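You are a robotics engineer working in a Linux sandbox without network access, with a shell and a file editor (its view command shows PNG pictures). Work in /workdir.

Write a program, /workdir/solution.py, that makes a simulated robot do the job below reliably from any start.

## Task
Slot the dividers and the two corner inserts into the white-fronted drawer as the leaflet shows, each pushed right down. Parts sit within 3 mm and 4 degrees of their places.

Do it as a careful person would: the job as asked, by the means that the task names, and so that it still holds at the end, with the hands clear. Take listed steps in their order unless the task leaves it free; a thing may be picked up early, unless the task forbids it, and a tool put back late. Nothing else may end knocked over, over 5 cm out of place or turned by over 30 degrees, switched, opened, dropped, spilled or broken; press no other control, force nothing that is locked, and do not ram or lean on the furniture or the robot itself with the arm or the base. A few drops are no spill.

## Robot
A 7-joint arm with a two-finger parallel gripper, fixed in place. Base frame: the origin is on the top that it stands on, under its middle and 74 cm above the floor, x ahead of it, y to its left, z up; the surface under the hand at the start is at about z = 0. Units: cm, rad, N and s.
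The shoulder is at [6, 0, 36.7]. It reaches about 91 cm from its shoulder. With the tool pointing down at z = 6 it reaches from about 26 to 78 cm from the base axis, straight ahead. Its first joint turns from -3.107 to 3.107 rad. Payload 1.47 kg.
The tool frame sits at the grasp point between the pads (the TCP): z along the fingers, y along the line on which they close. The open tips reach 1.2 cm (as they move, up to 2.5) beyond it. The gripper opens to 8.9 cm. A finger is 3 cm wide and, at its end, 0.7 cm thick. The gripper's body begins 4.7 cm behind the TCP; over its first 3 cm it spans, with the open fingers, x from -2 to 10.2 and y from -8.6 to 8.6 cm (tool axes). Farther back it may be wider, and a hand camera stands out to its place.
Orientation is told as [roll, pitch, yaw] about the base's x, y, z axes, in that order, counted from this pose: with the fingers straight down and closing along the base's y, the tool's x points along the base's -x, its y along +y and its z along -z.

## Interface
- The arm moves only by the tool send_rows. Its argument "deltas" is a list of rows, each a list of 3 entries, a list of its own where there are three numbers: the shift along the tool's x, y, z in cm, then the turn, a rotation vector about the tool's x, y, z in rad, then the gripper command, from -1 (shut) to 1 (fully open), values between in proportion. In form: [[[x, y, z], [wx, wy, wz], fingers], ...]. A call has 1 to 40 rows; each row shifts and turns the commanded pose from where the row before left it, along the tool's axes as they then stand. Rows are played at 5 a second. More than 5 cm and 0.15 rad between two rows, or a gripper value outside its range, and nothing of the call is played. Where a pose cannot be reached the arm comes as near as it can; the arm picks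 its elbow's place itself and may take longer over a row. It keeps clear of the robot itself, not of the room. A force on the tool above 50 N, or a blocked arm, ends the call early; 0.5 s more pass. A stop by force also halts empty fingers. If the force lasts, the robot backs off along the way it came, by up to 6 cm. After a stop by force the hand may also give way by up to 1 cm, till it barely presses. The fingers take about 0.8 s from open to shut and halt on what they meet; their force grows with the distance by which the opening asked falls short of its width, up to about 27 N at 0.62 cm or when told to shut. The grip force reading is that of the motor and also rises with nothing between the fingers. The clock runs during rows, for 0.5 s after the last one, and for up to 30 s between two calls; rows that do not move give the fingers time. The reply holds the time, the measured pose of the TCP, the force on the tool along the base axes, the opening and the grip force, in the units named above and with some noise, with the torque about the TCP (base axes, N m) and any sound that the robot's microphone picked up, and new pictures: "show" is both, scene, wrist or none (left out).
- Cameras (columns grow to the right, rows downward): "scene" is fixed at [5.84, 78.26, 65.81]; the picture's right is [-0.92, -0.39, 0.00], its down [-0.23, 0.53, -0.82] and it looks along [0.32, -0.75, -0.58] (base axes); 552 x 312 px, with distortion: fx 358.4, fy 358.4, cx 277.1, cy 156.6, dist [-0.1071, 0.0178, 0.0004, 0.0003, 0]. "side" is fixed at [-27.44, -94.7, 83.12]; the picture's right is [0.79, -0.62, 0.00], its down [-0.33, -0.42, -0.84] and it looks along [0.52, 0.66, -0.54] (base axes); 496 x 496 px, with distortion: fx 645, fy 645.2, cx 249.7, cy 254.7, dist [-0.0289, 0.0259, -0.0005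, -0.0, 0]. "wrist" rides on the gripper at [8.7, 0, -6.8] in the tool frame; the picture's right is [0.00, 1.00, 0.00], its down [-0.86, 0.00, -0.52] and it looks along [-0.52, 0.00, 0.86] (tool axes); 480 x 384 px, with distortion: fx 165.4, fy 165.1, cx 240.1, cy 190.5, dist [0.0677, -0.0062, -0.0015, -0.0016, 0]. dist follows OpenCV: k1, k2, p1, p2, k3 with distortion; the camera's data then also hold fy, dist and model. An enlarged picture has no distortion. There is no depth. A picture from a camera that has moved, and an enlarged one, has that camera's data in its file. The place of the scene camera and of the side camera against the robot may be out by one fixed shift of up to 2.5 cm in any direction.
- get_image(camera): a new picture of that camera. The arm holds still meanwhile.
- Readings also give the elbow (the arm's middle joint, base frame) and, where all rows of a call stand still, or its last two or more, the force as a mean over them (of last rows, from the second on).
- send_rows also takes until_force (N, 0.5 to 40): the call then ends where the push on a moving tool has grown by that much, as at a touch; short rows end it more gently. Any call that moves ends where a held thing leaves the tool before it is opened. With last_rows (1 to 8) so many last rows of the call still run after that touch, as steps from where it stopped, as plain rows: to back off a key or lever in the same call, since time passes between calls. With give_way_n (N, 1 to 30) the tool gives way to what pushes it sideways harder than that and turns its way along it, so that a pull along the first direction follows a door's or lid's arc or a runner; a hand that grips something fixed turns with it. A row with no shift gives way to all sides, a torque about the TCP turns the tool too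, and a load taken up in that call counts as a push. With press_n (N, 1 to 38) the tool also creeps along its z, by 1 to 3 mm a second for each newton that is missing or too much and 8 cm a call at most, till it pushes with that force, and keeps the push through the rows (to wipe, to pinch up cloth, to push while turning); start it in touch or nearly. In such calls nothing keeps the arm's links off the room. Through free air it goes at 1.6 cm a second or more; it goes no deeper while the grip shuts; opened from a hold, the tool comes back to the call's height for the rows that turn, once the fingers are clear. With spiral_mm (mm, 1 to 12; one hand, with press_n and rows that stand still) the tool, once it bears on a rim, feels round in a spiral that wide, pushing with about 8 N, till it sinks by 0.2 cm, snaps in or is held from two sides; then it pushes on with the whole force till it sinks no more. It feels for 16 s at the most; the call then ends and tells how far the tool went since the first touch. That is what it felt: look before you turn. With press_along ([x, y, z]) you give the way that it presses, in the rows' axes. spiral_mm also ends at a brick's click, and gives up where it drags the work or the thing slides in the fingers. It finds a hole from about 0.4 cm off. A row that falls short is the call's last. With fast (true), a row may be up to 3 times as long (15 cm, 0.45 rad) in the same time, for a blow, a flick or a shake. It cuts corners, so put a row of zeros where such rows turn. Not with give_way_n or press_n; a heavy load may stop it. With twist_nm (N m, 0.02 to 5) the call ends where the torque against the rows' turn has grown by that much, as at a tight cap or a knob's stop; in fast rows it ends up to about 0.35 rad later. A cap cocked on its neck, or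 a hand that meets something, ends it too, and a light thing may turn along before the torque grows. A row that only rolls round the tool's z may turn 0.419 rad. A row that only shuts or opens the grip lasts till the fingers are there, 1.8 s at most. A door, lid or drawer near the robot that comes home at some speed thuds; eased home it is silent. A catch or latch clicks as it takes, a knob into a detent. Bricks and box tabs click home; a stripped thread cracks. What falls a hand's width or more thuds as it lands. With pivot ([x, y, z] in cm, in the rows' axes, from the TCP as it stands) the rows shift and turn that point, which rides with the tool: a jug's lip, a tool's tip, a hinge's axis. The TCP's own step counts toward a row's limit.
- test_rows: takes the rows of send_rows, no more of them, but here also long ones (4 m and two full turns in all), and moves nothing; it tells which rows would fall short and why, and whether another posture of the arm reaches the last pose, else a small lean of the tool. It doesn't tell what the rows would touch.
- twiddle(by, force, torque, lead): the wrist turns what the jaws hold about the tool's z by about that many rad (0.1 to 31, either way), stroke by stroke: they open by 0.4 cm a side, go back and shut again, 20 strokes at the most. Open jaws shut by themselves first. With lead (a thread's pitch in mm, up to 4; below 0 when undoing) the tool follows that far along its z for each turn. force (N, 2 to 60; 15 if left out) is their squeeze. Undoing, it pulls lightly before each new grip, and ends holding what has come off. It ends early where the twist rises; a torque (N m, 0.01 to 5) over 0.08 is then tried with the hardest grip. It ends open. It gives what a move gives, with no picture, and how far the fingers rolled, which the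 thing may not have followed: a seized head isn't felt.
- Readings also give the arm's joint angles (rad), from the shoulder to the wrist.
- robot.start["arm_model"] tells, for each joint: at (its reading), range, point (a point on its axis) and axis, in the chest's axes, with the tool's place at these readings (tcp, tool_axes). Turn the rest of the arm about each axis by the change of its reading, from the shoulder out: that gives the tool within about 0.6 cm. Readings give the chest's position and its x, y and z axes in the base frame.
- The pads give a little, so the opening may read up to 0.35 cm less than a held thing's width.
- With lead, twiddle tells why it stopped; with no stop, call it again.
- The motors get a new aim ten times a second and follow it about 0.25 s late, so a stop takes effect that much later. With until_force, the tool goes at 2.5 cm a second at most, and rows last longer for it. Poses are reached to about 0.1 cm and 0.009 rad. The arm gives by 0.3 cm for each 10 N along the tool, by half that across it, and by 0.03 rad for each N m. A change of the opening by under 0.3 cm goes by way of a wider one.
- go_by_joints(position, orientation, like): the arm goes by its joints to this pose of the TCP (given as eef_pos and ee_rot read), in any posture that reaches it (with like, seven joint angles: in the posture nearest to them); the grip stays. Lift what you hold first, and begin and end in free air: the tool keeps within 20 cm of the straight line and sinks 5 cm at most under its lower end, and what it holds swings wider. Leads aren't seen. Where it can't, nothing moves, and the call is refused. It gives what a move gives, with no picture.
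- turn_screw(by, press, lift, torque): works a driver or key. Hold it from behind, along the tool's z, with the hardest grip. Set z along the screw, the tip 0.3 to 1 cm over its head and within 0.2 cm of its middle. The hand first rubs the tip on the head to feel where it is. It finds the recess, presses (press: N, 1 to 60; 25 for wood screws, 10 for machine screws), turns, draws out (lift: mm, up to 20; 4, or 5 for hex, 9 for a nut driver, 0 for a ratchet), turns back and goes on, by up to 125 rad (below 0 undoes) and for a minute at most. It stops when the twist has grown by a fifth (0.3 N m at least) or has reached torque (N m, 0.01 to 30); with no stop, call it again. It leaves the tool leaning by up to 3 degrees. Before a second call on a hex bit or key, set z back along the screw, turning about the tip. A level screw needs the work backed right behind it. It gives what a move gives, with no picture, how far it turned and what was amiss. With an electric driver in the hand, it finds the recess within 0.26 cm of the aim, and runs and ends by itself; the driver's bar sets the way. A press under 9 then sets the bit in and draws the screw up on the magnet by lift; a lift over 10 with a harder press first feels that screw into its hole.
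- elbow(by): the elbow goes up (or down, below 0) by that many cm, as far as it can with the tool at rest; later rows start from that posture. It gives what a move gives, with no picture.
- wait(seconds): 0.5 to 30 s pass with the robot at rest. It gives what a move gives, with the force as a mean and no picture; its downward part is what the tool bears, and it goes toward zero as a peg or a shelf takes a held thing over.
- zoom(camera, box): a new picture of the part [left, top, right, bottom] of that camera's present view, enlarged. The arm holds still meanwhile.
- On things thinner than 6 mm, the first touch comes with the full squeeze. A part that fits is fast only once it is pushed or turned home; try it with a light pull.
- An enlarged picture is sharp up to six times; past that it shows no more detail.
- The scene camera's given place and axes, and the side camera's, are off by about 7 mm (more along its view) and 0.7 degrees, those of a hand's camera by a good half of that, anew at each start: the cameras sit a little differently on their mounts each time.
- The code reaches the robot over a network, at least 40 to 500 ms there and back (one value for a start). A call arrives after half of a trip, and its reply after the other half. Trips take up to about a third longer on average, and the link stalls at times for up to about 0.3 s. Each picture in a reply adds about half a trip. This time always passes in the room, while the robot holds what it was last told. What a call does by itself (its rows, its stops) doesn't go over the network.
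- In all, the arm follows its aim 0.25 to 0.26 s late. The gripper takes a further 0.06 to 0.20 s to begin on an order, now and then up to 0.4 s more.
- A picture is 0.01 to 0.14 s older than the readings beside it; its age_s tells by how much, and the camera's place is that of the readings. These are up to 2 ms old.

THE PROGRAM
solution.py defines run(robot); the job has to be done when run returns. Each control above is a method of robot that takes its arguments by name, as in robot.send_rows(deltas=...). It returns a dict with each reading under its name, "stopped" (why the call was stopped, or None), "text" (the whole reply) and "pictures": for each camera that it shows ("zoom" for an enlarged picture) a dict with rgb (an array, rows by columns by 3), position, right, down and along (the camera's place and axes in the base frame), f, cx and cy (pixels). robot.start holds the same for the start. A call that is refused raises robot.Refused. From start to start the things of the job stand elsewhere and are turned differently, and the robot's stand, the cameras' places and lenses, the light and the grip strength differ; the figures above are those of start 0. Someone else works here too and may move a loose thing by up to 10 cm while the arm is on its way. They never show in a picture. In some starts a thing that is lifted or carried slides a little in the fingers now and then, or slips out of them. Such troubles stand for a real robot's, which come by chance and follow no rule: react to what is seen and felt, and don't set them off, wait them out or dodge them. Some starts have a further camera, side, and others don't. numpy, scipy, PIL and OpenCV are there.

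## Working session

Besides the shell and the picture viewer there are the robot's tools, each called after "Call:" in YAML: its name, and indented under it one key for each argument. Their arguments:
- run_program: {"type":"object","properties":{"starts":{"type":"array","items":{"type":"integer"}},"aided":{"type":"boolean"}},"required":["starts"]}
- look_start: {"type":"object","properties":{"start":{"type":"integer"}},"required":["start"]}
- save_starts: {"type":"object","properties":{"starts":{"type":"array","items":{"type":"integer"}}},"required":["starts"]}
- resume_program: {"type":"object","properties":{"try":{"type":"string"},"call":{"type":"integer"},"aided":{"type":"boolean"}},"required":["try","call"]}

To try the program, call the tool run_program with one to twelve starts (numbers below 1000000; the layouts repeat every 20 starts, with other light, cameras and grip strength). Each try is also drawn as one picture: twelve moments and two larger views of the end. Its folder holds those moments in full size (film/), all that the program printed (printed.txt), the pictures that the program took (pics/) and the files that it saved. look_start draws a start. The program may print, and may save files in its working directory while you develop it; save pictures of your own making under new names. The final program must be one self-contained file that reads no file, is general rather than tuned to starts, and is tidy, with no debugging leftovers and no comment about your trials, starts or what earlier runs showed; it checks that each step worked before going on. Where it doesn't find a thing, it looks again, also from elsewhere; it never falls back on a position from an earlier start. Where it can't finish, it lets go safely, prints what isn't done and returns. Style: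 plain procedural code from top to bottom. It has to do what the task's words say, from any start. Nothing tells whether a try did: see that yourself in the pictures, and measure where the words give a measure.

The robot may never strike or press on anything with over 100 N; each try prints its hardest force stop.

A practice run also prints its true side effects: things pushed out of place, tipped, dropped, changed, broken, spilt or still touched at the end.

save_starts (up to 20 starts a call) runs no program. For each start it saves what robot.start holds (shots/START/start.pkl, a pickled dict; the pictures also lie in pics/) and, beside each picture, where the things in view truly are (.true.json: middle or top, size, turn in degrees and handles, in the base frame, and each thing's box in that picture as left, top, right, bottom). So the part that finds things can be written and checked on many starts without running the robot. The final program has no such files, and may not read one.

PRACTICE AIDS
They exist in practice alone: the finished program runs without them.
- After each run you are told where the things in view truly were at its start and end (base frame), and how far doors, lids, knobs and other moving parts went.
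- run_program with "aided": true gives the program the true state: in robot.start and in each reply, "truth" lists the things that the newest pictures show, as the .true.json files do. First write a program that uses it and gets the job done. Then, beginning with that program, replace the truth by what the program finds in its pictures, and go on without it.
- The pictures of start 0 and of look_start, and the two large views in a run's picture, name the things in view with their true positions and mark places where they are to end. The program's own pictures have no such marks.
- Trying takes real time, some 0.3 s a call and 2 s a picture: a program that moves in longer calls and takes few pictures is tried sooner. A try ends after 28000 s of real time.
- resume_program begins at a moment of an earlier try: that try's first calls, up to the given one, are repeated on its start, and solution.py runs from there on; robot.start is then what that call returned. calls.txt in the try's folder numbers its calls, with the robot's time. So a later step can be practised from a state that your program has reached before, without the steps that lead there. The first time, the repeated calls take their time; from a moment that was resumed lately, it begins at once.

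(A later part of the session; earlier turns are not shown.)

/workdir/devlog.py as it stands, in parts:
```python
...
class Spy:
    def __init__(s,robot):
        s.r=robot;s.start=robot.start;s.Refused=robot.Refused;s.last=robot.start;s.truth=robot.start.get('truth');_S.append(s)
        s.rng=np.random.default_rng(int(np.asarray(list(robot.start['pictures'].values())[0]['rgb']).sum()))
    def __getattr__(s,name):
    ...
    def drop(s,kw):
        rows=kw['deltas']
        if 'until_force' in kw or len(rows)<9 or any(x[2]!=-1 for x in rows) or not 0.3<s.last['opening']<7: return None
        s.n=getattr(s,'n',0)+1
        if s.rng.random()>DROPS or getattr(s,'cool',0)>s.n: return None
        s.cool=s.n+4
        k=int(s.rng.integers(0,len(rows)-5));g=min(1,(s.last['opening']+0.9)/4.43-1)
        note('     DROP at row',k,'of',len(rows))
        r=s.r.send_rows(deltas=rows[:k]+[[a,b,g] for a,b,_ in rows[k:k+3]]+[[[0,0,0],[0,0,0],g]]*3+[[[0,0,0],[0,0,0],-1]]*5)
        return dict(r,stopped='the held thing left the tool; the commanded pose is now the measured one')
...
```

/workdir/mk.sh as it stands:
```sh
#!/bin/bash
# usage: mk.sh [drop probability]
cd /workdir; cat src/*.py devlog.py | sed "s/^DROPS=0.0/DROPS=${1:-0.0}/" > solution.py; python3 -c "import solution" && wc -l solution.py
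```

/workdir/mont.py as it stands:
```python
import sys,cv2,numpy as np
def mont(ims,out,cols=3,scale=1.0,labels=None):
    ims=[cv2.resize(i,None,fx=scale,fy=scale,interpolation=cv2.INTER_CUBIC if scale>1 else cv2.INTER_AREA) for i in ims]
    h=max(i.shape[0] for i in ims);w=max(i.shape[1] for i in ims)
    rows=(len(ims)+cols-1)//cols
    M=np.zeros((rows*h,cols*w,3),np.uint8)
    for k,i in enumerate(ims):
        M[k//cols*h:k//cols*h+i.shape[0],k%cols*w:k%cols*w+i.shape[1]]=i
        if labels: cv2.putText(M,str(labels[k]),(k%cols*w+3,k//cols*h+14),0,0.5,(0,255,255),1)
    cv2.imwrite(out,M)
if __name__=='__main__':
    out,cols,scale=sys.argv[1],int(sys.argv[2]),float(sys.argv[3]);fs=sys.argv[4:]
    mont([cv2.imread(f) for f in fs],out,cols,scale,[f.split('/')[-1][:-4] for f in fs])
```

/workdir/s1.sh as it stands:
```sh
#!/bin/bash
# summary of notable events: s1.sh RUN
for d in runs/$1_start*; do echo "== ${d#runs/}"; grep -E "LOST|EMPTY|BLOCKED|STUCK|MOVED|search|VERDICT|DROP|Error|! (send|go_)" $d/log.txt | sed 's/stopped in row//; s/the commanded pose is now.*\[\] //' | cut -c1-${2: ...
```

```bash
cd /workdir && cat src/g_job.py; cat dev.py; cat t26.py
```

```text
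# ---------------------------------------------------------------- taking and placing

def holding(job, grasp):
    return 0.8 * grasp["width"] - 0.25 < job["reply"]["opening"] < grasp["width"] + 0.35


def pick_up(job, part, option, views):
    """Take a part and carry it to over its new place. Tells whether the hand is there with it."""
    path = travel(job, hover_over(part["pose"] @ option["tool"]), OPEN if part["shape"]["cup"] else option["opening"],
                  option["plans"])
    note("  hover", round(option["cost"], 2), job["reply"]["time"], "slant", np.degrees(PI - tilt_of(job["aim"])).round(),
         "grasp", option["tool"][:3, 3], option["width"], option["opening"], "to", option["end"][:3, 3])
    if part["settled"] and not confirm(job, views + [picture(job)], part):
        return False
    tool, part["settled"] = part["pose"] @ option["tool"], False
    job["grip"] = grip_for(option["opening"])
    if not move(job, [backed(tool, 4.5)], 2, rest=1):
        return False
    feel(job, tool, 4, 0.5)
    miss = (inv(tool) @ tool_of(job["reply"]))[:3, 3]
    if np.linalg.norm(miss) > 0.6:
        note("  BLOCKED", miss)
        move(job, [backed(tool, 4.5)], 2, rest=0)
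        return False
    option["held"] = pose(-miss * [1, 0, 1]) @ option["held"]
    set_grip(job, 0)
    if job["reply"]["opening"] > 0.25:
        feel(job, raised(job["aim"], 1.5), 15, 0.5)
    if not holding(job, option):
        note("  EMPTY", job["reply"]["opening"])
        release(job, option["opening"])
        return False
    return haul(job, part, option, [raised(job["aim"], path[1][2, 3] - job["aim"][2, 3]), *path[1:-1]])


def haul(job, part, grasp, path):
    """Carry the held part along a path. Where the arm can't, take it back. Tells whether it got there."""
    start, ahead = job["aim"], path
    for _ in range(2):
        arrived = move(job, ahead, rest=3)
        if arrived or job["reply"]["stopped"] or not holding(job, grasp):
            break
        job["reply"] = job["robot"].elbow(by=10)
        ahead = ahead[np.argmin([np.abs(goal - job["aim"]).sum() for goal in ahead]):]
    part["pose"] = job["aim"] @ grasp["held"]
    if not holding(job, grasp):
        note("  LOST", job["reply"]["opening"], job["reply"]["eef_pos"], job["reply"]["time"])
        return False
    if not arrived:
        note("  SHORT")
        move(job, path[np.argmin([np.abs(goal - job["aim"]).sum() for goal in path])::-1])
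        set_down(job, part, grasp, raised(start, -1.5) @ grasp["held"])
    return arrived


def release(job, opening):
    set_grip(job, opening)
    move(job, [backed(job["aim"], 4.5)], 2, rest=0)


def set_down(job, part, grasp, end):
    """Lower the held part till it rests at about the pose end, and let it go."""
    goal = end @ inv(grasp["held"])
    if creep(job, raised(goal, 1.8), 5):
        feel(job, raised(goal, -1.5), 5, 0.3)
    note("  set down", round(height_over(job, goal), 2), job["reply"]["opening"])
    release(job, grasp["opening"])
    part["pose"] = end


def put_aside(job, part, grasp):
    """Stand the held part on the board again."""
    move(job, [raised(job["aim"], 2)])
    start, bodies = job["aim"] @ grasp["held"], obstacles(job, part)
    ends = [end for end in resting_places(job, part)[0] if can_set_down(part["shape"], grasp, end, bodies)]
    if not ends:
        raise Stuck(f"there is no room to put the {part['kind']} part down")
    angles = np.array([job["reply"]["joint angles"]])
    end, path = min(((end, plan) for end in ends for plan in carry_plans(part["shape"], grasp, start, end)),
                    key=lambda pair: effort(job["arm"], angles, pair[1])[0] + 0.01 * len(pair[1]))
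    if haul(job, part, grasp, path[1:-1]):
        set_down(job, part, grasp, end)


def shove(job, part):
    """Slide a part with the fingertips to where it can be grasped."""
    tool, shift = plan_shove(job, part)
    end = pose(shift) @ tool
    note("  SHOVE", tool[:3, 3], np.degrees(PI - tilt_of(tool)).round(), shift)
    travel(job, hover_over(tool), 0, [[tool, end]])
    if move(job, [backed(tool, 4.5)], 2, rest=1) and feel(job, tool, 3, 0.5):
        feel(job, end, 8, 0.5)
        part["pose"] = pose((job["aim"] - tool)[:3, 3]) @ part["pose"]
        move(job, [pose(-0.4 * unit(shift)) @ job["aim"]], rest=0)
    note("  shoved", (job["aim"] - tool)[:3, 3], job["reply"]["force"])
    move(job, [backed(job["aim"], 4.5)], 2, rest=0)
    part["settled"] = False


def aim_at_seat(job, part, option):
    """With the part held over the drawer, see where both now are. Gives the tool's pose for the part right down."""
    shape, seat = part["shape"], inv(job["drawer"]) @ option["end"]
    for _ in range(3):
        view = picture(job)
        T, part["pose"] = view["tool"] @ option["held"], None
        if not check_drawer(job, view, (T, shape)):
            return None
        note("  in hand", terr(job, part, T))
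        if shape["cup"]:
            T, share = fit_pose([view], shape, T, [0.3, 0, 0.3, 0, 0.05, 0], [], [10, 6, 3, 2])
            if share > 0.4:
                option["held"] = inv(view["tool"]) @ T
        goal = job["drawer"] @ seat @ inv(option["held"])
        if np.linalg.norm((goal - job["aim"])[:2, 3]) < 1.5:
            return goal
        move(job, [raised(goal, height_over(job, goal))], rest=3)
    return None


def lower_in(job, part, grasp, goal):
    """Feed the held part into the drawer, toward the tool's pose goal. Tells whether it went in."""
    mouth = RIM - FLOOR
    lowest = tip_reach(grasp["width"]) + 0.4 - grasp["tool"][2, 3] + CUP[2] / 2 if part["shape"]["cup"] else -0.6
    for shift in (0, 0.25, -0.25, 0.5, -0.5):
        aim = goal @ pose(shift * X)
        creep(job, raised(aim, mouth + 0.4), 2)
        for force in (2.5, 5):
            if not holding(job, grasp) or feel(job, raised(aim, mouth - 1.8), force, 0.2):
                break
        note("  entry", shift, force, round(mouth - height_over(job, goal), 2), job["reply"]["wrist_torque"])
        if not holding(job, grasp):
            return False
        if height_over(job, goal) < mouth - 1.4:
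            break
        move(job, [raised(aim, mouth + 0.8)], 1)
    else:
        return False
    for force in (4, 8):
        if feel(job, raised(goal @ pose(0.5 * shift * X), lowest), force, 0.4) or height_over(job, goal) < max(lowest, 0) + 0.2:
            break
    note("  down", force, round(height_over(job, goal), 2))
    return True


def pressing_pose(job, part, yaw):
    """The tool's pose and opening with the fingertips on a part that is right down in its seat."""
    shape = part["shape"]
    opening = 4.0 if shape["cup"] else 0.0
    place = carry(part["pose"], [HANDLES.get(part["kind"], 0), 0, shape["half"][2] + tip_reach(opening)])
    return hand_pose(place, yaw), opening


def press_home(job, part, yaw):
    """Push a part in its seat right down with the fingertips, and note whether it then is as low as it should be."""
    top, opening = pressing_pose(job, part, yaw)
    set_grip(job, opening)
    move(job, [raised(top, height_over(job, top))], 1, rest=0)
    for force in (8, 8, 15):
        feel(job, raised(top, -0.6), force, 0.4)
        height = height_over(job, top)
        if height < 0.2:
            break
    move(job, [raised(job["aim"], 5)], 2.5, rest=0)
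    note("  pressed", round(height, 2), job["reply"]["time"])
    part.update(fitted=-0.35 < height < 0.2, settled=False)


def insert(job, part, option):
    """Put the part that is held over the drawer into its seat, or else back on the board."""
    goal = aim_at_seat(job, part, option)
    if goal is not None and lower_in(job, part, option, goal):
        set_grip(job, option["width"] + (0.8 if part["shape"]["cup"] else 1.2))
        move(job, [raised(job["aim"], 3 if part["shape"]["cup"] else 4.5)], 2.5, rest=0)
        part["pose"] = goal @ option["held"]
        press_home(job, part, yaw_of(goal))
    elif holding(job, option):
        note("  WON'T GO")
        put_aside(job, part, option)
        if goal is None:
            move_drawer(job, overview(job, job["drawer"][1, 3])[1])


def seat_around(job, part):
    """The seat that a part is already partly in, if any."""
    for seat in seats_of(job, part):
        gap = inv(seat) @ part["pose"]
        if np.linalg.norm(gap[:2, 3]) < 0.8 and gap[2, 3] < RIM - FLOOR - 1 and np.linalg.norm(turn_of(gap)) < 0.2:
            return seat
    return None


def fit_part(job, part):
    """Look where the part is and take the next step toward its seat, until it is right down in it."""
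    pressed = False
    for _ in range(14):
        note(part["kind"], job["reply"]["time"])
        views = locate(job, part)
        seat = None if pressed else seat_around(job, part)
        pressed = seat is not None
        if pressed:
            part["pose"] = seat
            yaw = yaw_of(seat) + PI * (seat[:3, 0] @ ((job["drawer"] - seat)[:3, 3] + X) < 0)
            top, opening = pressing_pose(job, part, yaw)
            travel(job, raised(top, 7), opening, [[top]])
            press_home(job, part, yaw)
        elif option := choose(job, part, part["pose"], insertions(job, part)):
            if pick_up(job, part, option, views):
                insert(job, part, option)
        elif option := plan_regrasp(job, part, part["pose"], other_grasps(job, part["shape"], part["pose"])):
            note("  REGRASP")
            if pick_up(job, part, option, views):
                set_down(job, part, option, option["end"])
        else:
            shove(job, part)
        if part["fitted"]:
            return
    raise Stuck(f"the {part['kind']} part won't go in")


def next_part(job, kind):
    """Of the loose parts of a kind, the one nearest the drawer."""
    loose = [part for part in job["parts"] if part["kind"] == kind and not part["fitted"] and "skip" not in part]
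    return min(loose, key=lambda part: np.inf if part["pose"] is None else abs((part["pose"] - job["drawer"])[1, 3]))


def run(robot):
    job = dict(robot=robot, reply=robot.start, aim=tool_of(robot.start), grip=1.0, arm=arm_model(robot.start),
               mount=np.eye(4), board=pose([34, -8, BOARD_TOP]), rng=np.random.default_rng(0), shunned=[],
               parts=[dict(kind=kind, shape=SHAPES[kind], pose=None, home=None, settled=False, fitted=False)
                      for kind, *_ in LEAFLET])
    survey(job)
    for kind, *seat in LEAFLET:
        part = next_part(job, kind)
        part["seat"] = seat
        try:
            fit_part(job, part)
        except Stuck as reason:
            note("STUCK", reason)
            print(reason)
            part["skip"] = True
    for y in (-8, 8):
        look(job, job["drawer"] @ hand_pose([0, y, 18], 0, 0.4))
    verdict(job)
import numpy as np,pickle,cv2,glob,os,time,sys
for f in sorted(glob.glob('/workdir/src/[a-z]_*.py')): exec(compile(open(f).read(),f,'exec'))
from mont import mont
np.set_printoptions(precision=3,suppress=True,linewidth=190)
def rgb_of(v): return v['image'].astype(np.uint8)
def canvas(v,scale=2): return cv2.resize(np.ascontiguousarray(rgb_of(v)[:,:,::-1]),None,fx=scale,fy=scale,interpolation=cv2.INTER_CUBIC)
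def dots(im,uv,scale,col,r=12):
    for u in uv:
        if np.abs(u).max()<2000: cv2.circle(im,tuple(np.round(((u+0.5)*scale-0.5)*16).astype(int)),r,col,-1,cv2.LINE_AA,4)
def draw(im,v,shape,T,bodies=[],col=(0,255,0),scale=2):
    P=carry(T,shape['points']);uv,z=project(v,P);ok=(z>1)&in_sight(v,P,bodies+[(T,shape['boxes'])]);dots(im,uv[ok],scale,col)
def draw_boxes(im,v,T,boxes,col=(255,0,255),scale=2):
    for lo,hi in boxes:
        c=np.array([[a,b,d] for a in (lo[0],hi[0]) for b in (lo[1],hi[1]) for d in (lo[2],hi[2])])
        for i in range(8):
            for k in (1,2,4):
                if not i&k:
                    uv,z=project(v,carry(T,np.linspace(c[i],c[i|k],25)));dots(im,uv[z>0.7],scale,col,9)
def things(r):
    t=r.get('truth') or [];return t['things'] if isinstance(t,dict) else t
def load(d): return pickle.load(open(f'/workdir/runs/{d}/survey.pkl','rb'))
def ypr(T): return np.degrees(Rotation.from_matrix(T[:3,:3]).as_euler('ZYX'))
KIND={'lengthwise divider':'lengthwise','long cross divider':'long','medium cross divider':'medium','short cross divider':'short'}
def true_parts(r,yc):
    out=[]
    for t in things(r):
        if t['name'] in KIND: out.append((KIND[t['name']],pose(t['centre'],np.radians(t['yaw'])*Z),t))
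        if t['name']=='corner insert': out.append(('white' if t['centre'][1]>yc else 'teal',pose(t['centre'],np.radians(t['yaw'])*Z),t))
    return out
def load_log(d):
    L=pickle.load(open(f'/workdir/runs/{d}/log.pkl','rb'));out=[]
    for r in L:
        if r.get('pictures') and ('wrist' in r['pictures'] or 'zoom' in r['pictures']):
            p=dict(r['pictures'].get('wrist') or r['pictures']['zoom']);p['rgb']=cv2.imdecode(p['rgb'],1)
            v=make_view(p,r,np.eye(4));v['r']=r;v['time']=r['time'];out.append(v)
    return L,out
def calib(V,n=9):
    rng=np.random.default_rng(0)
    D,sh=search_drawer(V[0],rng);D=pose([D[0,3],D[1,3],BOARD_TOP],turn_of(D)*Z)
    D,sh=fit_pose(V[:n],SHAPES['drawer'],D,[1,1,.3,0,0,.05],[],[12,8,5,3,2,1.5],[.5,.5,.5,.01,.01,.01])
    M=inv(V[0]['given'])@V[0]['camera']
    for v in V: v['camera']=v['given']@M
    return D,M
def note(*a,case=None): print(*a)
def terr(job,part,T): return 'at %s ypr %s'%(T[:3,3].round(1),ypr(T).round().astype(int))
def load_cal(d):
    L,V=load_log(d);f=f'/workdir/runs/{d}/cal.pkl'
    if not os.path.exists(f):
        D,M=calib(V);pickle.dump((D,M,maple_colour(V[0],D)),open(f,'wb'))
    D,M,maple=pickle.load(open(f,'rb'))
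    for v in V: v['camera']=v['given']@M
    return L,V,D,maple
from dev import *
s=pickle.load(open('shots/0/start.pkl','rb'))
def mkjob(yc,n):
    D=pose([34.3,yc,0.92])
    job=dict(reply=dict(s,**{'joint angles':[0,-0.5,0,2.6,0,0.6,0]}),aim=hand_pose([38,yc,17]),arm=arm_model(s),board=D,drawer=D,rng=np.random.default_rng(0),shunned=[],parts=[])
    homes=[(33.5,22.8),(33.5,28),(33.5,33.2),(33.5,-22.8),(26.7,-28),(26.7,-33.2),(44,-28),(44,-33.2),(42,-40),(44,39)]
    for k,((kind,*seat),(x,y)) in enumerate(zip(LEAFLET,homes)):
        sh=SHAPES[kind];T=standing(job,sh,[x,yc+y],0)
        p=dict(kind=kind,shape=sh,pose=T,home=T,seat=seat,fitted=k<n,settled=False);job['parts'].append(p)
        if k<n: p['pose']=seats_of(job,p)[0]
    return job,job['parts'][n]
def E(p,y,pi,r): return pose(p,Rotation.from_euler('ZYX',[y,pi,r],degrees=True).as_rotvec())
cases=[('lean wall',-8,4,E([30.4,-26.0,3.4],0,0,-31)),('flat perp',-8,6,E([48,-31,2.22],90,0,90)),('flat rails',-8,5,E([27,-36,2.22],80,0,-90)),
('long on grid',2,3,E([36,-4,7.55],85,0,90)),('on wall',2,0,None),('on wall',-18,3,None),('on wall',-8,7,None),('cup side',-13,8,E([40,-50,3.62],30,0,90)),('cup side2',2,9,E([40,41,4.32],30,90,0)),('cup down',-8,8,E([42,-47,4.02],30,0,180)),
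('lw rails',-3,1,E([33,21,2.22],5,0,90)),('lw near wall',-3,1,E([33,17,2.22],0,0,90)),('medium ramp',-8,5,E([28,-29,4.9],90,-28,90))]
if __name__=='__main__':
  for name,yc,n,T in cases:
    if len(sys.argv)>1 and sys.argv[1] not in name: continue
    job,part=mkjob(yc,n);part['pose']=T if T is not None else resting_places(job,part)[1][0];t0=time.time()
    print('==',name,part['kind'],'clear',clearance(carry(part['pose'],part['shape']['points']),obstacles(job,part)).min().round(2))
    o=choose(job,part,part['pose'],insertions(job,part)) or plan_regrasp(job,part,part['pose'],other_grasps(job,part['shape'],part['pose']))
    if o:
        t=part['pose']@o['tool'];e=o['end']@inv(o['held'])
        print('  grasp',o['tool'][:3,3].round(1),o['width'],o['opening'],'slant',np.degrees(PI-tilt_of(t)).round(),'tip',carry(t,[0,0,tip_reach(o['width'])]).round(2),'yaw',ypr(t)[0].round(),'-> end',o['end'][:3,3].round(1),ypr(o['end']).round(),'slant',np.degrees(PI-tilt_of(e)).round(),'cost',round(o['cost'],2),len(o['plans'][0]))
    else:
        try:
            tool,shift=plan_shove(job,part);print('  shove',tool[:3,3].round(1),ypr(tool).round(),shift)
        except Stuck as e: print('  ',e)
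    print('  time',round(time.time()-t0,1))
```

```bash
cd /workdir && python3 - <<'E'
s=open('devlog.py').read()
s=s.replace("_S.append(s)\n","_S.append(s);s.n=0;s.cool=0\n")
s=s.replace("s.n=getattr(s,'n',0)+1","s.n+=1").replace("getattr(s,'cool',0)>s.n","s.cool>s.n")
open('devlog.py','w').write(s)
E
sed -i 's/LOST|EMPTY|BLOCKED|STUCK|MOVED|search/LOST|EMPTY|BLOCKED|STUCK|REGRASP|SHOVE|shoved|set down|SHORT|WON|search/' s1.sh
./mk.sh 0.5
```

```text
1517 solution.py
```

Call:
run_program:
  starts: [21,32,24,27]
  aided: true

```text
start 21: the program ran to its end; ended at 1441 s after 712 calls; force stops 0; side effects: none; picture: runs/017_start21/film.png
truly, at the start (base frame, cm): lengthwise divider middle [33.5, 4.8, 3.7], turned 0.0 degrees; lengthwise divider middle [33.5, 10.0, 3.7], turned 0.0 degrees; lengthwise divider middle [33.5, 15.2, 3.7], turned 0.0 degrees; long cross divider middle [33.5, -40.8, 3.7], turned 0.0 degrees; medium cross divider middle [26.7, -46.0, 3.7], turned 0.0 degrees; medium cross divider middle [26.7, -51.2, 3.7], turned 0.0 degrees; short cross divider middle [44.0, -46.0, 3.7], turned 0.0 degrees; short cross divider middle [44.0, -51.2, 3.7], turned 0.0 degrees; corner insert middle [47.0, 21.6, 4.0], turned -124.0 degrees; corner insert middle [35.6, -60.6, 4.0], turned 99.0 degrees; maple drawer box middle [33.5, -18.0, 5.0], turned -90.0 degrees; drawer job board middle [33.5, -18.0, 1.0], turned -90.0 degrees; drawer leaflet middle [61.8, -18.0, 13.3], turned -90.0 degrees
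truly, at the end (base frame, cm): lengthwise divider middle [34.3, -25.5, 4.5], turned 0.0 degrees; lengthwise divider middle [34.3, -18.0, 4.5], turned 0.0 degrees; lengthwise divider middle [34.3, -10.5, 4.5], turned 0.0 degrees; long cross divider middle [40.3, -18.0, 4.5], turned 90.0 degrees; medium cross divider middle [21.6, -27.8, 9.3], turned 1.0 degrees; medium cross divider middle [28.3, -25.1, 4.5], turned 90.0 degrees; short cross divider middle [28.3, -7.3, 4.5], turned -90.0 degrees; short cross divider middle [34.4, -28.8, 4.5], turned 90.0 degrees; corner insert middle [42.8, 2.6, 5.1], turned -86.0 degrees; corner insert middle [43.5, -29.5, 4.8], turned -89.0 degrees; maple drawer box middle [33.5, -18.0, 5.0], turned -90.0 degrees; drawer job board middle [33.5, -18.0, 1.0], turned -90.0 degrees; drawer leaflet middle [61.8, -18.0, 13.3], turned -90.0 degrees
the medium part can't be found
the white part can't be found

start 32: the program ran to its end; ended at 3782 s after 1792 calls; force stops 1, the hardest at 50 N; side effects: none; picture: runs/017_start32/film.png
truly, at the start (base frame, cm): lengthwise divider middle [33.5, 19.8, 3.7], turned 0.0 degrees; lengthwise divider middle [33.5, 25.0, 3.7], turned 0.0 degrees; lengthwise divider middle [33.5, 30.2, 3.7], turned 0.0 degrees; long cross divider middle [33.5, -25.8, 3.7], turned 0.0 degrees; medium cross divider middle [26.7, -31.0, 3.7], turned 0.0 degrees; medium cross divider middle [26.7, -36.2, 3.7], turned 0.0 degrees; short cross divider middle [44.0, -31.0, 3.7], turned 0.0 degrees; short cross divider middle [44.0, -36.2, 3.7], turned 0.0 degrees; corner insert middle [36.2, 38.6, 4.0], turned -167.0 degrees; corner insert middle [36.9, -41.5, 4.0], turned 161.0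 degrees; drawer leaflet middle [62.4, -4.3, 13.3], turned -89.0 degrees; maple drawer box middle [33.5, -3.0, 5.0], turned -90.0 degrees; drawer job board middle [33.5, -3.0, 1.0], turned -90.0 degrees
truly, at the end (base frame, cm): lengthwise divider middle [34.5, -10.3, 4.5], turned 0.0 degrees; lengthwise divider middle [34.4, -2.8, 4.5], turned -180.0 degrees; lengthwise divider middle [37.4, 15.2, 3.3], turned 0.0 degrees; long cross divider middle [40.5, -2.8, 4.5], turned 90.0 degrees; medium cross divider middle [34.4, 4.2, 4.5], turned -90.0 degrees; medium cross divider middle [28.5, -9.8, 4.5], turned 90.0 degrees; short cross divider middle [28.4, 8.0, 4.5], turned -90.0 degrees; short cross divider middle [34.5, -13.6, 4.5], turned 90.0 degrees; corner insert middle [43.6, 8.7, 4.8], turned 90.0 degrees; corner insert middle [43.7, -14.0, 4.8], turned 91.0 degrees; maple drawer box middle [33.6, -2.8, 5.0], turned -90.0 degrees; drawer job board middle [33.5, -3.0, 1.0], turned -90.0 degrees; drawer leaflet middle [62.4, -4.3, 13.3], turned -89.0 degrees
the lengthwise part can't be found

start 24: the program ran to its end; ended at 3456 s after 1593 calls; force stops 0; side effects: none; picture: runs/017_start24/film.png
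truly, at the start (base frame, cm): lengthwise divider middle [33.5, 19.8, 3.7], turned 0.0 degrees; lengthwise divider middle [33.5, 25.0, 3.7], turned 0.0 degrees; lengthwise divider middle [33.5, 30.2, 3.7], turned 0.0 degrees; long cross divider middle [33.5, -25.8, 3.7], turned 0.0 degrees; medium cross divider middle [26.7, -31.0, 3.7], turned 0.0 degrees; medium cross divider middle [26.7, -36.2, 3.7], turned 0.0 degrees; short cross divider middle [44.0, -31.0, 3.7], turned 0.0 degrees; short cross divider middle [44.0, -36.2, 3.7], turned 0.0 degrees; corner insert middle [38.5, 37.2, 4.0], turned 0.0 degrees; corner insert middle [38.5, -43.2, 4.0], turned 0.0 degrees; maple drawer box middle [33.5, -3.0, 5.0], turned -90.0 degrees; drawer job board middle [33.5, -3.0, 1.0], turned -90.0 degrees; drawer leaflet middle [61.8, -3.0, 13.3], turned -90.0 degrees
truly, at the end (base frame, cm): lengthwise divider middle [33.7, 14.3, 3.7], turned 0.0 degrees; lengthwise divider middle [34.3, -2.9, 4.5], turned 0.0 degrees; lengthwise divider middle [34.3, 4.6, 4.5], turned 0.0 degrees; long cross divider middle [40.3, -3.0, 4.5], turned 90.0 degrees; medium cross divider middle [34.3, -10.2, 7.8], turned -89.0 degrees; medium cross divider middle [28.3, -10.0, 4.5], turned 90.0 degrees; short cross divider middle [28.3, 7.8, 4.5], turned -90.0 degrees; short cross divider middle [38.0, 11.6, 8.1], turned 8.0 degrees; corner insert middle [48.0, 26.9, 3.5], turned 90.0 degrees; corner insert middle [43.5, -14.3, 4.8], turned 90.0 degrees; maple drawer box middle [33.5, -3.0, 5.0], turned -90.0 degrees; drawer job board middle [33.5, -3.0, 1.0], turned -90.0 degrees; drawer leaflet middle [61.8, -3.0, 13.3], turned -90.0 degrees
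the lengthwise part lies where the fingers can't get at it
the medium part can't be found
the short part can't be found
the white part won't go in

start 27: the program ran to its end; ended at 3249 s after 1702 calls; force stops 0; side effects: none; picture: runs/017_start27/film.png
truly, at the start (base frame, cm): lengthwise divider middle [33.5, 14.8, 3.7], turned 0.0 degrees; lengthwise divider middle [33.5, 20.0, 3.7], turned 0.0 degrees; lengthwise divider middle [33.5, 25.2, 3.7], turned 0.0 degrees; long cross divider middle [33.5, -30.8, 3.7], turned 0.0 degrees; medium cross divider middle [26.7, -36.0, 3.7], turned 0.0 degrees; medium cross divider middle [26.7, -41.2, 3.7], turned 0.0 degrees; short cross divider middle [44.0, -36.0, 3.7], turned 0.0 degrees; short cross divider middle [44.0, -41.2, 3.7], turned 0.0 degrees; corner insert middle [45.3, 31.2, 4.0], turned 115.0 degrees; corner insert middle [38.5, -48.2, 4.0], turned 0.0 degrees; drawer leaflet middle [61.8, -8.0, 13.3], turned -90.0 degrees; maple drawer box middle [33.5, -8.0, 5.0], turned -90.0 degrees; drawer job board middle [33.5, -8.0, 1.0], turned -90.0 degrees
truly, at the end (base frame, cm): lengthwise divider middle [33.9, 1.1, 5.2], turned -1.0 degrees; lengthwise divider middle [33.3, -6.1, 5.1], turned -178.0 degrees; lengthwise divider middle [33.4, -2.5, 4.5], turned 2.0 degrees; long cross divider middle [40.8, -3.4, 8.2], turned -47.0 degrees; medium cross divider middle [28.3, -27.3, 7.4], turned 172.0 degrees; medium cross divider middle [25.6, -21.6, 8.5], turned 35.0 degrees; short cross divider middle [36.7, -12.8, 2.0], turned 9.0 degrees; short cross divider middle [33.9, -20.8, 4.5], turned 92.0 degrees; corner insert middle [52.2, 33.4, 3.3], turned 115.0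 degrees; corner insert middle [43.1, -20.8, 4.8], turned 92.0 degrees; maple drawer box middle [32.7, -9.9, 5.0], turned -88.0 degrees; drawer job board middle [33.5, -8.1, 1.0], turned -90.0 degrees; drawer leaflet middle [61.8, -8.0, 13.3], turned -90.0 degrees
the lengthwise part can't be found
the lengthwise part lies where the fingers can't get at it
the long part can't be found
the medium part can't be found
the medium part can't be found
the short part lies where the fingers can't get at it
the white part can't be found
```

```bash
cd /workdir && cut -c1-190 runs/017_start21/log.txt | grep -v "^found" | sed 's/stopped in row//' | head -150
```

```text
overview [ 34.36 -17.92  -0.16] 0.85
drawer [ 34.31 -18.04   0.96] -0.03978154385567692 0.89
lengthwise 54.8
  confirm 1 0.41 0.75 at [33.5  4.8  3.7] ypr [180   0   0] err [-0.03 -0.01  0.01] true yaw 0 tilt 0
  hover 0.19 103.1 slant 0.0 grasp [0.   0.   2.05] 0.6 1.7999999999999998 to [ 34.31 -25.54   4.51]
  confirm 2 -0.09 0.8 at [33.5  4.8  3.7] ypr [180   0   0] err [-0.02 -0.02  0.01] true yaw 0 tilt 0
     DROP at row 9 of 20
     ! send_rows 116.7 [33.69, -11.74, 15.6] F [-0.9, -0.6, 0.1] op 0.02 the held thing left the tool; the commanded pose is now the measured o [] []
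  LOST 0.02 [33.69, -11.74, 15.6] 116.7
lengthwise 116.7
  search 0 0.91 0.61 at [33.7 -5.6  8.5] ypr [-1 12  0] err [ 0.01 -0.06  0.13] true yaw -1 tilt 12 147.9
  search 1 0.94 0.72 at [33.7 -5.5  8.5] ypr [-1 12  0] err [-0.   -0.04  0.09] true yaw -1 tilt 12 199.5
  hover 0.16 228.5 slant 12.0 grasp [0.   0.   2.05] 0.6 1.7999999999999998 to [ 34.31 -25.54   4.51]
  drawer [0.01 0.02] -0.08 0.9
  in hand at [ 34.3 -25.6  16.1] ypr [0 0 0] err [-0.07 -0.05  0.06] true yaw 0 tilt 0
  entry 0 2.5 1.87 [-0.03, 0.0, -0.04]
  down 4 0.04
  pressed -0.05 260.0
lengthwise 260.0
  confirm 1 0.4 0.76 at [33.5 10.   3.7] ypr [180   0   0] err [ 0.   -0.02  0.01] true yaw 0 tilt 0
  hover 0.15 282.6 slant 0.0 grasp [0.   0.   2.05] 0.6 1.7999999999999998 to [ 34.33 -18.02   4.51]
  confirm 2 -0.15 0.82 at [33.5 10.   3.7] ypr [180   0   0] err [ 0.   -0.02  0.01] true yaw 0 tilt 0
  drawer [-0.   -0.03] -0.04 0.93
  in hand at [ 34.4 -18.1  13.5] ypr [180   0   0] err [ 0.01 -0.02  0.01] true yaw 0 tilt 0
  entry 0 2.5 1.76 [0.0, 0.01, 0.02]
  down 4 -0.01
  pressed -0.07 314.5
lengthwise 314.5
  confirm 1 0.39 0.75 at [33.5 15.2  3.7] ypr [180   0   0] err [ 0.   -0.05  0.01] true yaw 0 tilt 0
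  hover 0.15 336.4 slant 0.0 grasp [0.   0.   2.05] 0.6 1.7999999999999998 to [ 34.33 -10.54   4.51]
  confirm 2 -0.04 0.8 at [33.5 15.2  3.7] ypr [180   0   0] err [ 0.01 -0.04  0.01] true yaw 0 tilt 0
  drawer [-0.  0.] -0.04 0.92
  in hand at [ 34.2 -10.5  13.7] ypr [-180    0    0] err [-0.05  0.06  0.05] true yaw 0 tilt 0
  entry 0 5 1.76 [0.1, 0.0, 0.0]
  down 8 -0.02
  pressed -0.05 369.3
long 369.3
  confirm 1 0.33 0.69 at [ 33.4 -40.8   3.7] ypr [0 0 0] err [-0.12 -0.05  0.01] true yaw 0 tilt 0
  hover 0.12 382.1 slant 0.0 grasp [2.3  0.   2.05] 0.6 1.7999999999999998 to [ 40.32 -18.04   4.51]
  confirm 2 -0.17 0.69 at [ 33.4 -40.8   3.7] ypr [0 0 0] err [-0.07 -0.04  0.01] true yaw 0 tilt 0
  drawer [-0.01  0.04] -0.07 0.85
  in hand at [ 40.1 -18.1  13.7] ypr [90  0  0] err [ 0.03 -0.06  0.1 ] true yaw 90 tilt 0
  entry 0 2.5 1.88 [0.0, 0.02, 0.05]
  down 4 -0.01
  pressed -0.05 415.3
medium 415.3
  confirm 1 0.33 0.72 at [ 26.7 -46.    3.7] ypr [0 0 0] err [ 0.01 -0.03  0.01] true yaw 0 tilt 0
  hover 0.13 429.6 slant 0.0 grasp [1.9  0.   2.05] 0.6 1.7999999999999998 to [ 34.32 -10.95   4.51]
  confirm 2 -0.21 0.7 at [ 26.7 -46.1   3.7] ypr [0 0 0] err [ 0.02 -0.05  0.01] true yaw 0 tilt 0
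     DROP at row 19 of 34
     ! send_rows 445.0 [28.59, -39.16, 15.78] F [0.4, 0.4, -0.5] op 0.02 the held thing left the tool; the commanded pose is now the measured o [] []
  LOST 0.02 [28.59, -39.16, 15.78] 445.0
medium 445.0
  search 0 0.28 0.0 at [ 38.9 -57.5  12. ] ypr [116 -57  70] err [12.17 -6.83  8.36] true yaw 0 tilt 14 467.0
     ! send_rows 505.8 [42.55, -59.05, 17.5] F [-0.6, -0.2, 0.1] op 8.87  ['row 22 (row 22: the arm is stretched; short by 0.6 cm and 0.105 rad)'] []
  search 1 0.48 0.72 at [ 26.9 -43.1   5.5] ypr [-90 -11   3] err [-0.01 -0.02  0.09] true yaw -90 tilt 12 505.8
     ! refused [32.34 21.96 19.96] [-0.31 -0.77  1.29  2.79  0.94  0.63  0.16] [ 0.21 -0.42  0.58  2.72  1.56  0.15 -0.75] it found no way there; nothing moved
  search 2 0.41 0.0 at [ 40.1 -64.4  10.7] ypr [ -17   58 -105] err [ 13.36 -13.74   7.13] true yaw 0 tilt 14 606.5
     ! send_rows 648.3 [40.3, -64.89, 17.41] F [0.0, -0.9, 0.0] op 8.87  ['row 17 (row 17: the arm is stretched; short by 0.7 cm and 0.122 rad)'] []
  search 3 0.42 0.67 at [ 26.8 -43.2   5.6] ypr [ 91  11 176] err [-0.1  -0.08  0.15] true yaw -90 tilt 12 648.3
  search 4 0.42 0.0 at [ 41.1 -64.2   8.9] ypr [149 -55 -63] err [ 14.45 -13.45   5.26] true yaw 0 tilt 14 743.0
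STUCK the medium part can't be found
medium 743.0
  confirm 1 -0.19 0.3 at [ 26.9 -50.6   3.7] ypr [0 0 0] err [0.22 0.06 0.11] true yaw 0 tilt 14
  search 0 0.38 0.5 at [ 26.7 -50.8   3.8] ypr [  0   1 -14] err [ 0.01 -0.07  0.16] true yaw 0 tilt 14 775.4
  hover 0.14 800.2 slant 14.0 grasp [1.9  0.   2.05] 0.6 1.7999999999999998 to [ 28.31 -25.04   4.51]
  drawer [ 0.07 -0.06] -0.3 0.78
  in hand at [ 28.4 -25.1  14. ] ypr [90  0  0] err [ 0.01 -0.01  0.1 ] true yaw 90 tilt 1
  entry 0 2.5 1.76 [-0.03, -0.02, -0.02]
  down 4 0.11
  pressed -0.06 833.4
short 833.4
  confirm 1 0.32 0.74 at [ 44.  -46.1   3.7] ypr [0 0 0] err [ 0.   -0.07  0.01] true yaw 0 tilt 0
  hover 0.52 847.8 slant 0.0 grasp [-0.5   0.    2.05] 0.6 1.7999999999999998 to [28.44 -7.23  4.51]
  confirm 2 -0.18 0.78 at [ 44.  -46.1   3.7] ypr [0 0 0] err [ 0.01 -0.06  0.01] true yaw 0 tilt 0
  drawer [-0.06  0.02] 0.01 0.79
  in hand at [28.3 -7.  13.4] ypr [-90   0   0] err [-0.05 -0.02  0.01] true yaw -90 tilt 0
  entry 0 2.5 1.78 [0.0, -0.01, -0.01]
  down 8 -0.03
  pressed -0.04 884.5
short 884.5
  confirm 1 0.38 0.73 at [ 44.  -51.3   3.7] ypr [0 0 0] err [ 0.02 -0.05  0.01] true yaw 0 tilt 0
  hover 0.14 902.8 slant 0.0 grasp [-0.5   0.    2.05] 0.6 1.7999999999999998 to [ 34.32 -28.84   4.51]
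  confirm 2 -0.13 0.74 at [ 44.  -51.3   3.7] ypr [0 0 0] err [ 0.03 -0.05  0.01] true yaw 0 tilt 0
  drawer [-0.02  0.03] 0.07 0.53
  in hand at [ 34.3 -28.6  13.4] ypr [90  0  0] err [-0.05  0.    0.1 ] true yaw 90 tilt 0
  entry 0 2.5 1.83 [-0.01, -0.01, 0.02]
  down 4 -0.02
  pressed -0.06 936.3
teal 936.3
  confirm 1 0.58 0.6 at [ 35.7 -60.7   4.1] ypr [99  0  0] err [ 0.08 -0.06  0.06] true yaw 99 tilt 0
  hover 0.13 953.6 slant 0.0 grasp [0.  0.  2.8] 5.4 7.2 to [ 43.46 -29.4    4.86]
  confirm 2 0.55 0.65 at [ 35.6 -60.6   4.1] ypr [99  0  0] err [ 0.04 -0.04  0.06] true yaw 99 tilt 0
  drawer [0.03 0.01] -0.06 0.78
  in hand at [ 43.6 -29.4  14.1] ypr [-90   0   0] err [-0.05  0.05  0.08] true yaw -90 tilt 0
  entry 0 2.5 1.78 [-0.01, 0.02, -0.01]
  down 4 2.83
  pressed -0.13 990.2
white 990.2
  confirm 1 0.62 0.79 at [47.  21.6  4.1] ypr [56  0  0] err [ 0.01 -0.04  0.06] true yaw -124 tilt 0
  hover 0.15 1010.2 slant 0.0 grasp [0.  0.  2.8] 5.4 7.2 to [43.49 -6.61  4.86]
  confirm 2 0.52 0.86 at [47.  21.6  4.1] ypr [56  0  0] err [-0.01 -0.02  0.06] true yaw -124 tilt 0
     DROP at row 17 of 23
     ! send_rows 1025.6 [43.58, -6.74, 16.76] F [-0.3, 0.9, 0.5] op 0.01 the held thing left the tool; the commanded pose is now the measured o [] []
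  LOST 0.01 [43.58, -6.74, 16.76] 1025.6
white 1025.6
  search 0 0.85 0.43 at [43.1  2.2  6.1] ypr [88 72 -2] err [ 0.3  -0.44  1.05] true yaw -86 tilt 67 1051.1
  search 1 1.04 0.41 at [42.9  2.5  5.3] ypr [94 67 -2] err [ 0.06 -0.07  0.16] true yaw -86 tilt 67 1109.2
  search 2 1.06 0.41 at [42.9  2.5  5.3] ypr [-86 -68   2] err [ 0.06 -0.08  0.25] true yaw -86 tilt 67 1224.1
  search 3 1.05 0.39 at [42.8  2.5  5.2] ypr [93 67 -2] err [ 0.04 -0.07  0.11] true yaw -86 tilt 67 1278.3
  search 4 1.04 0.37 at [42.9  2.5  5.3] ypr [-87 -68   2] err [ 0.05 -0.09  0.19] true yaw -86 tilt 67 1393.3
STUCK the white part can't be found
VERDICT [('medium', (array([ -6.04, -14.15,  -0.01]), 0)), ('white', (array([-0.69,  9.21,  0.24]), 67))] 1440.9
```

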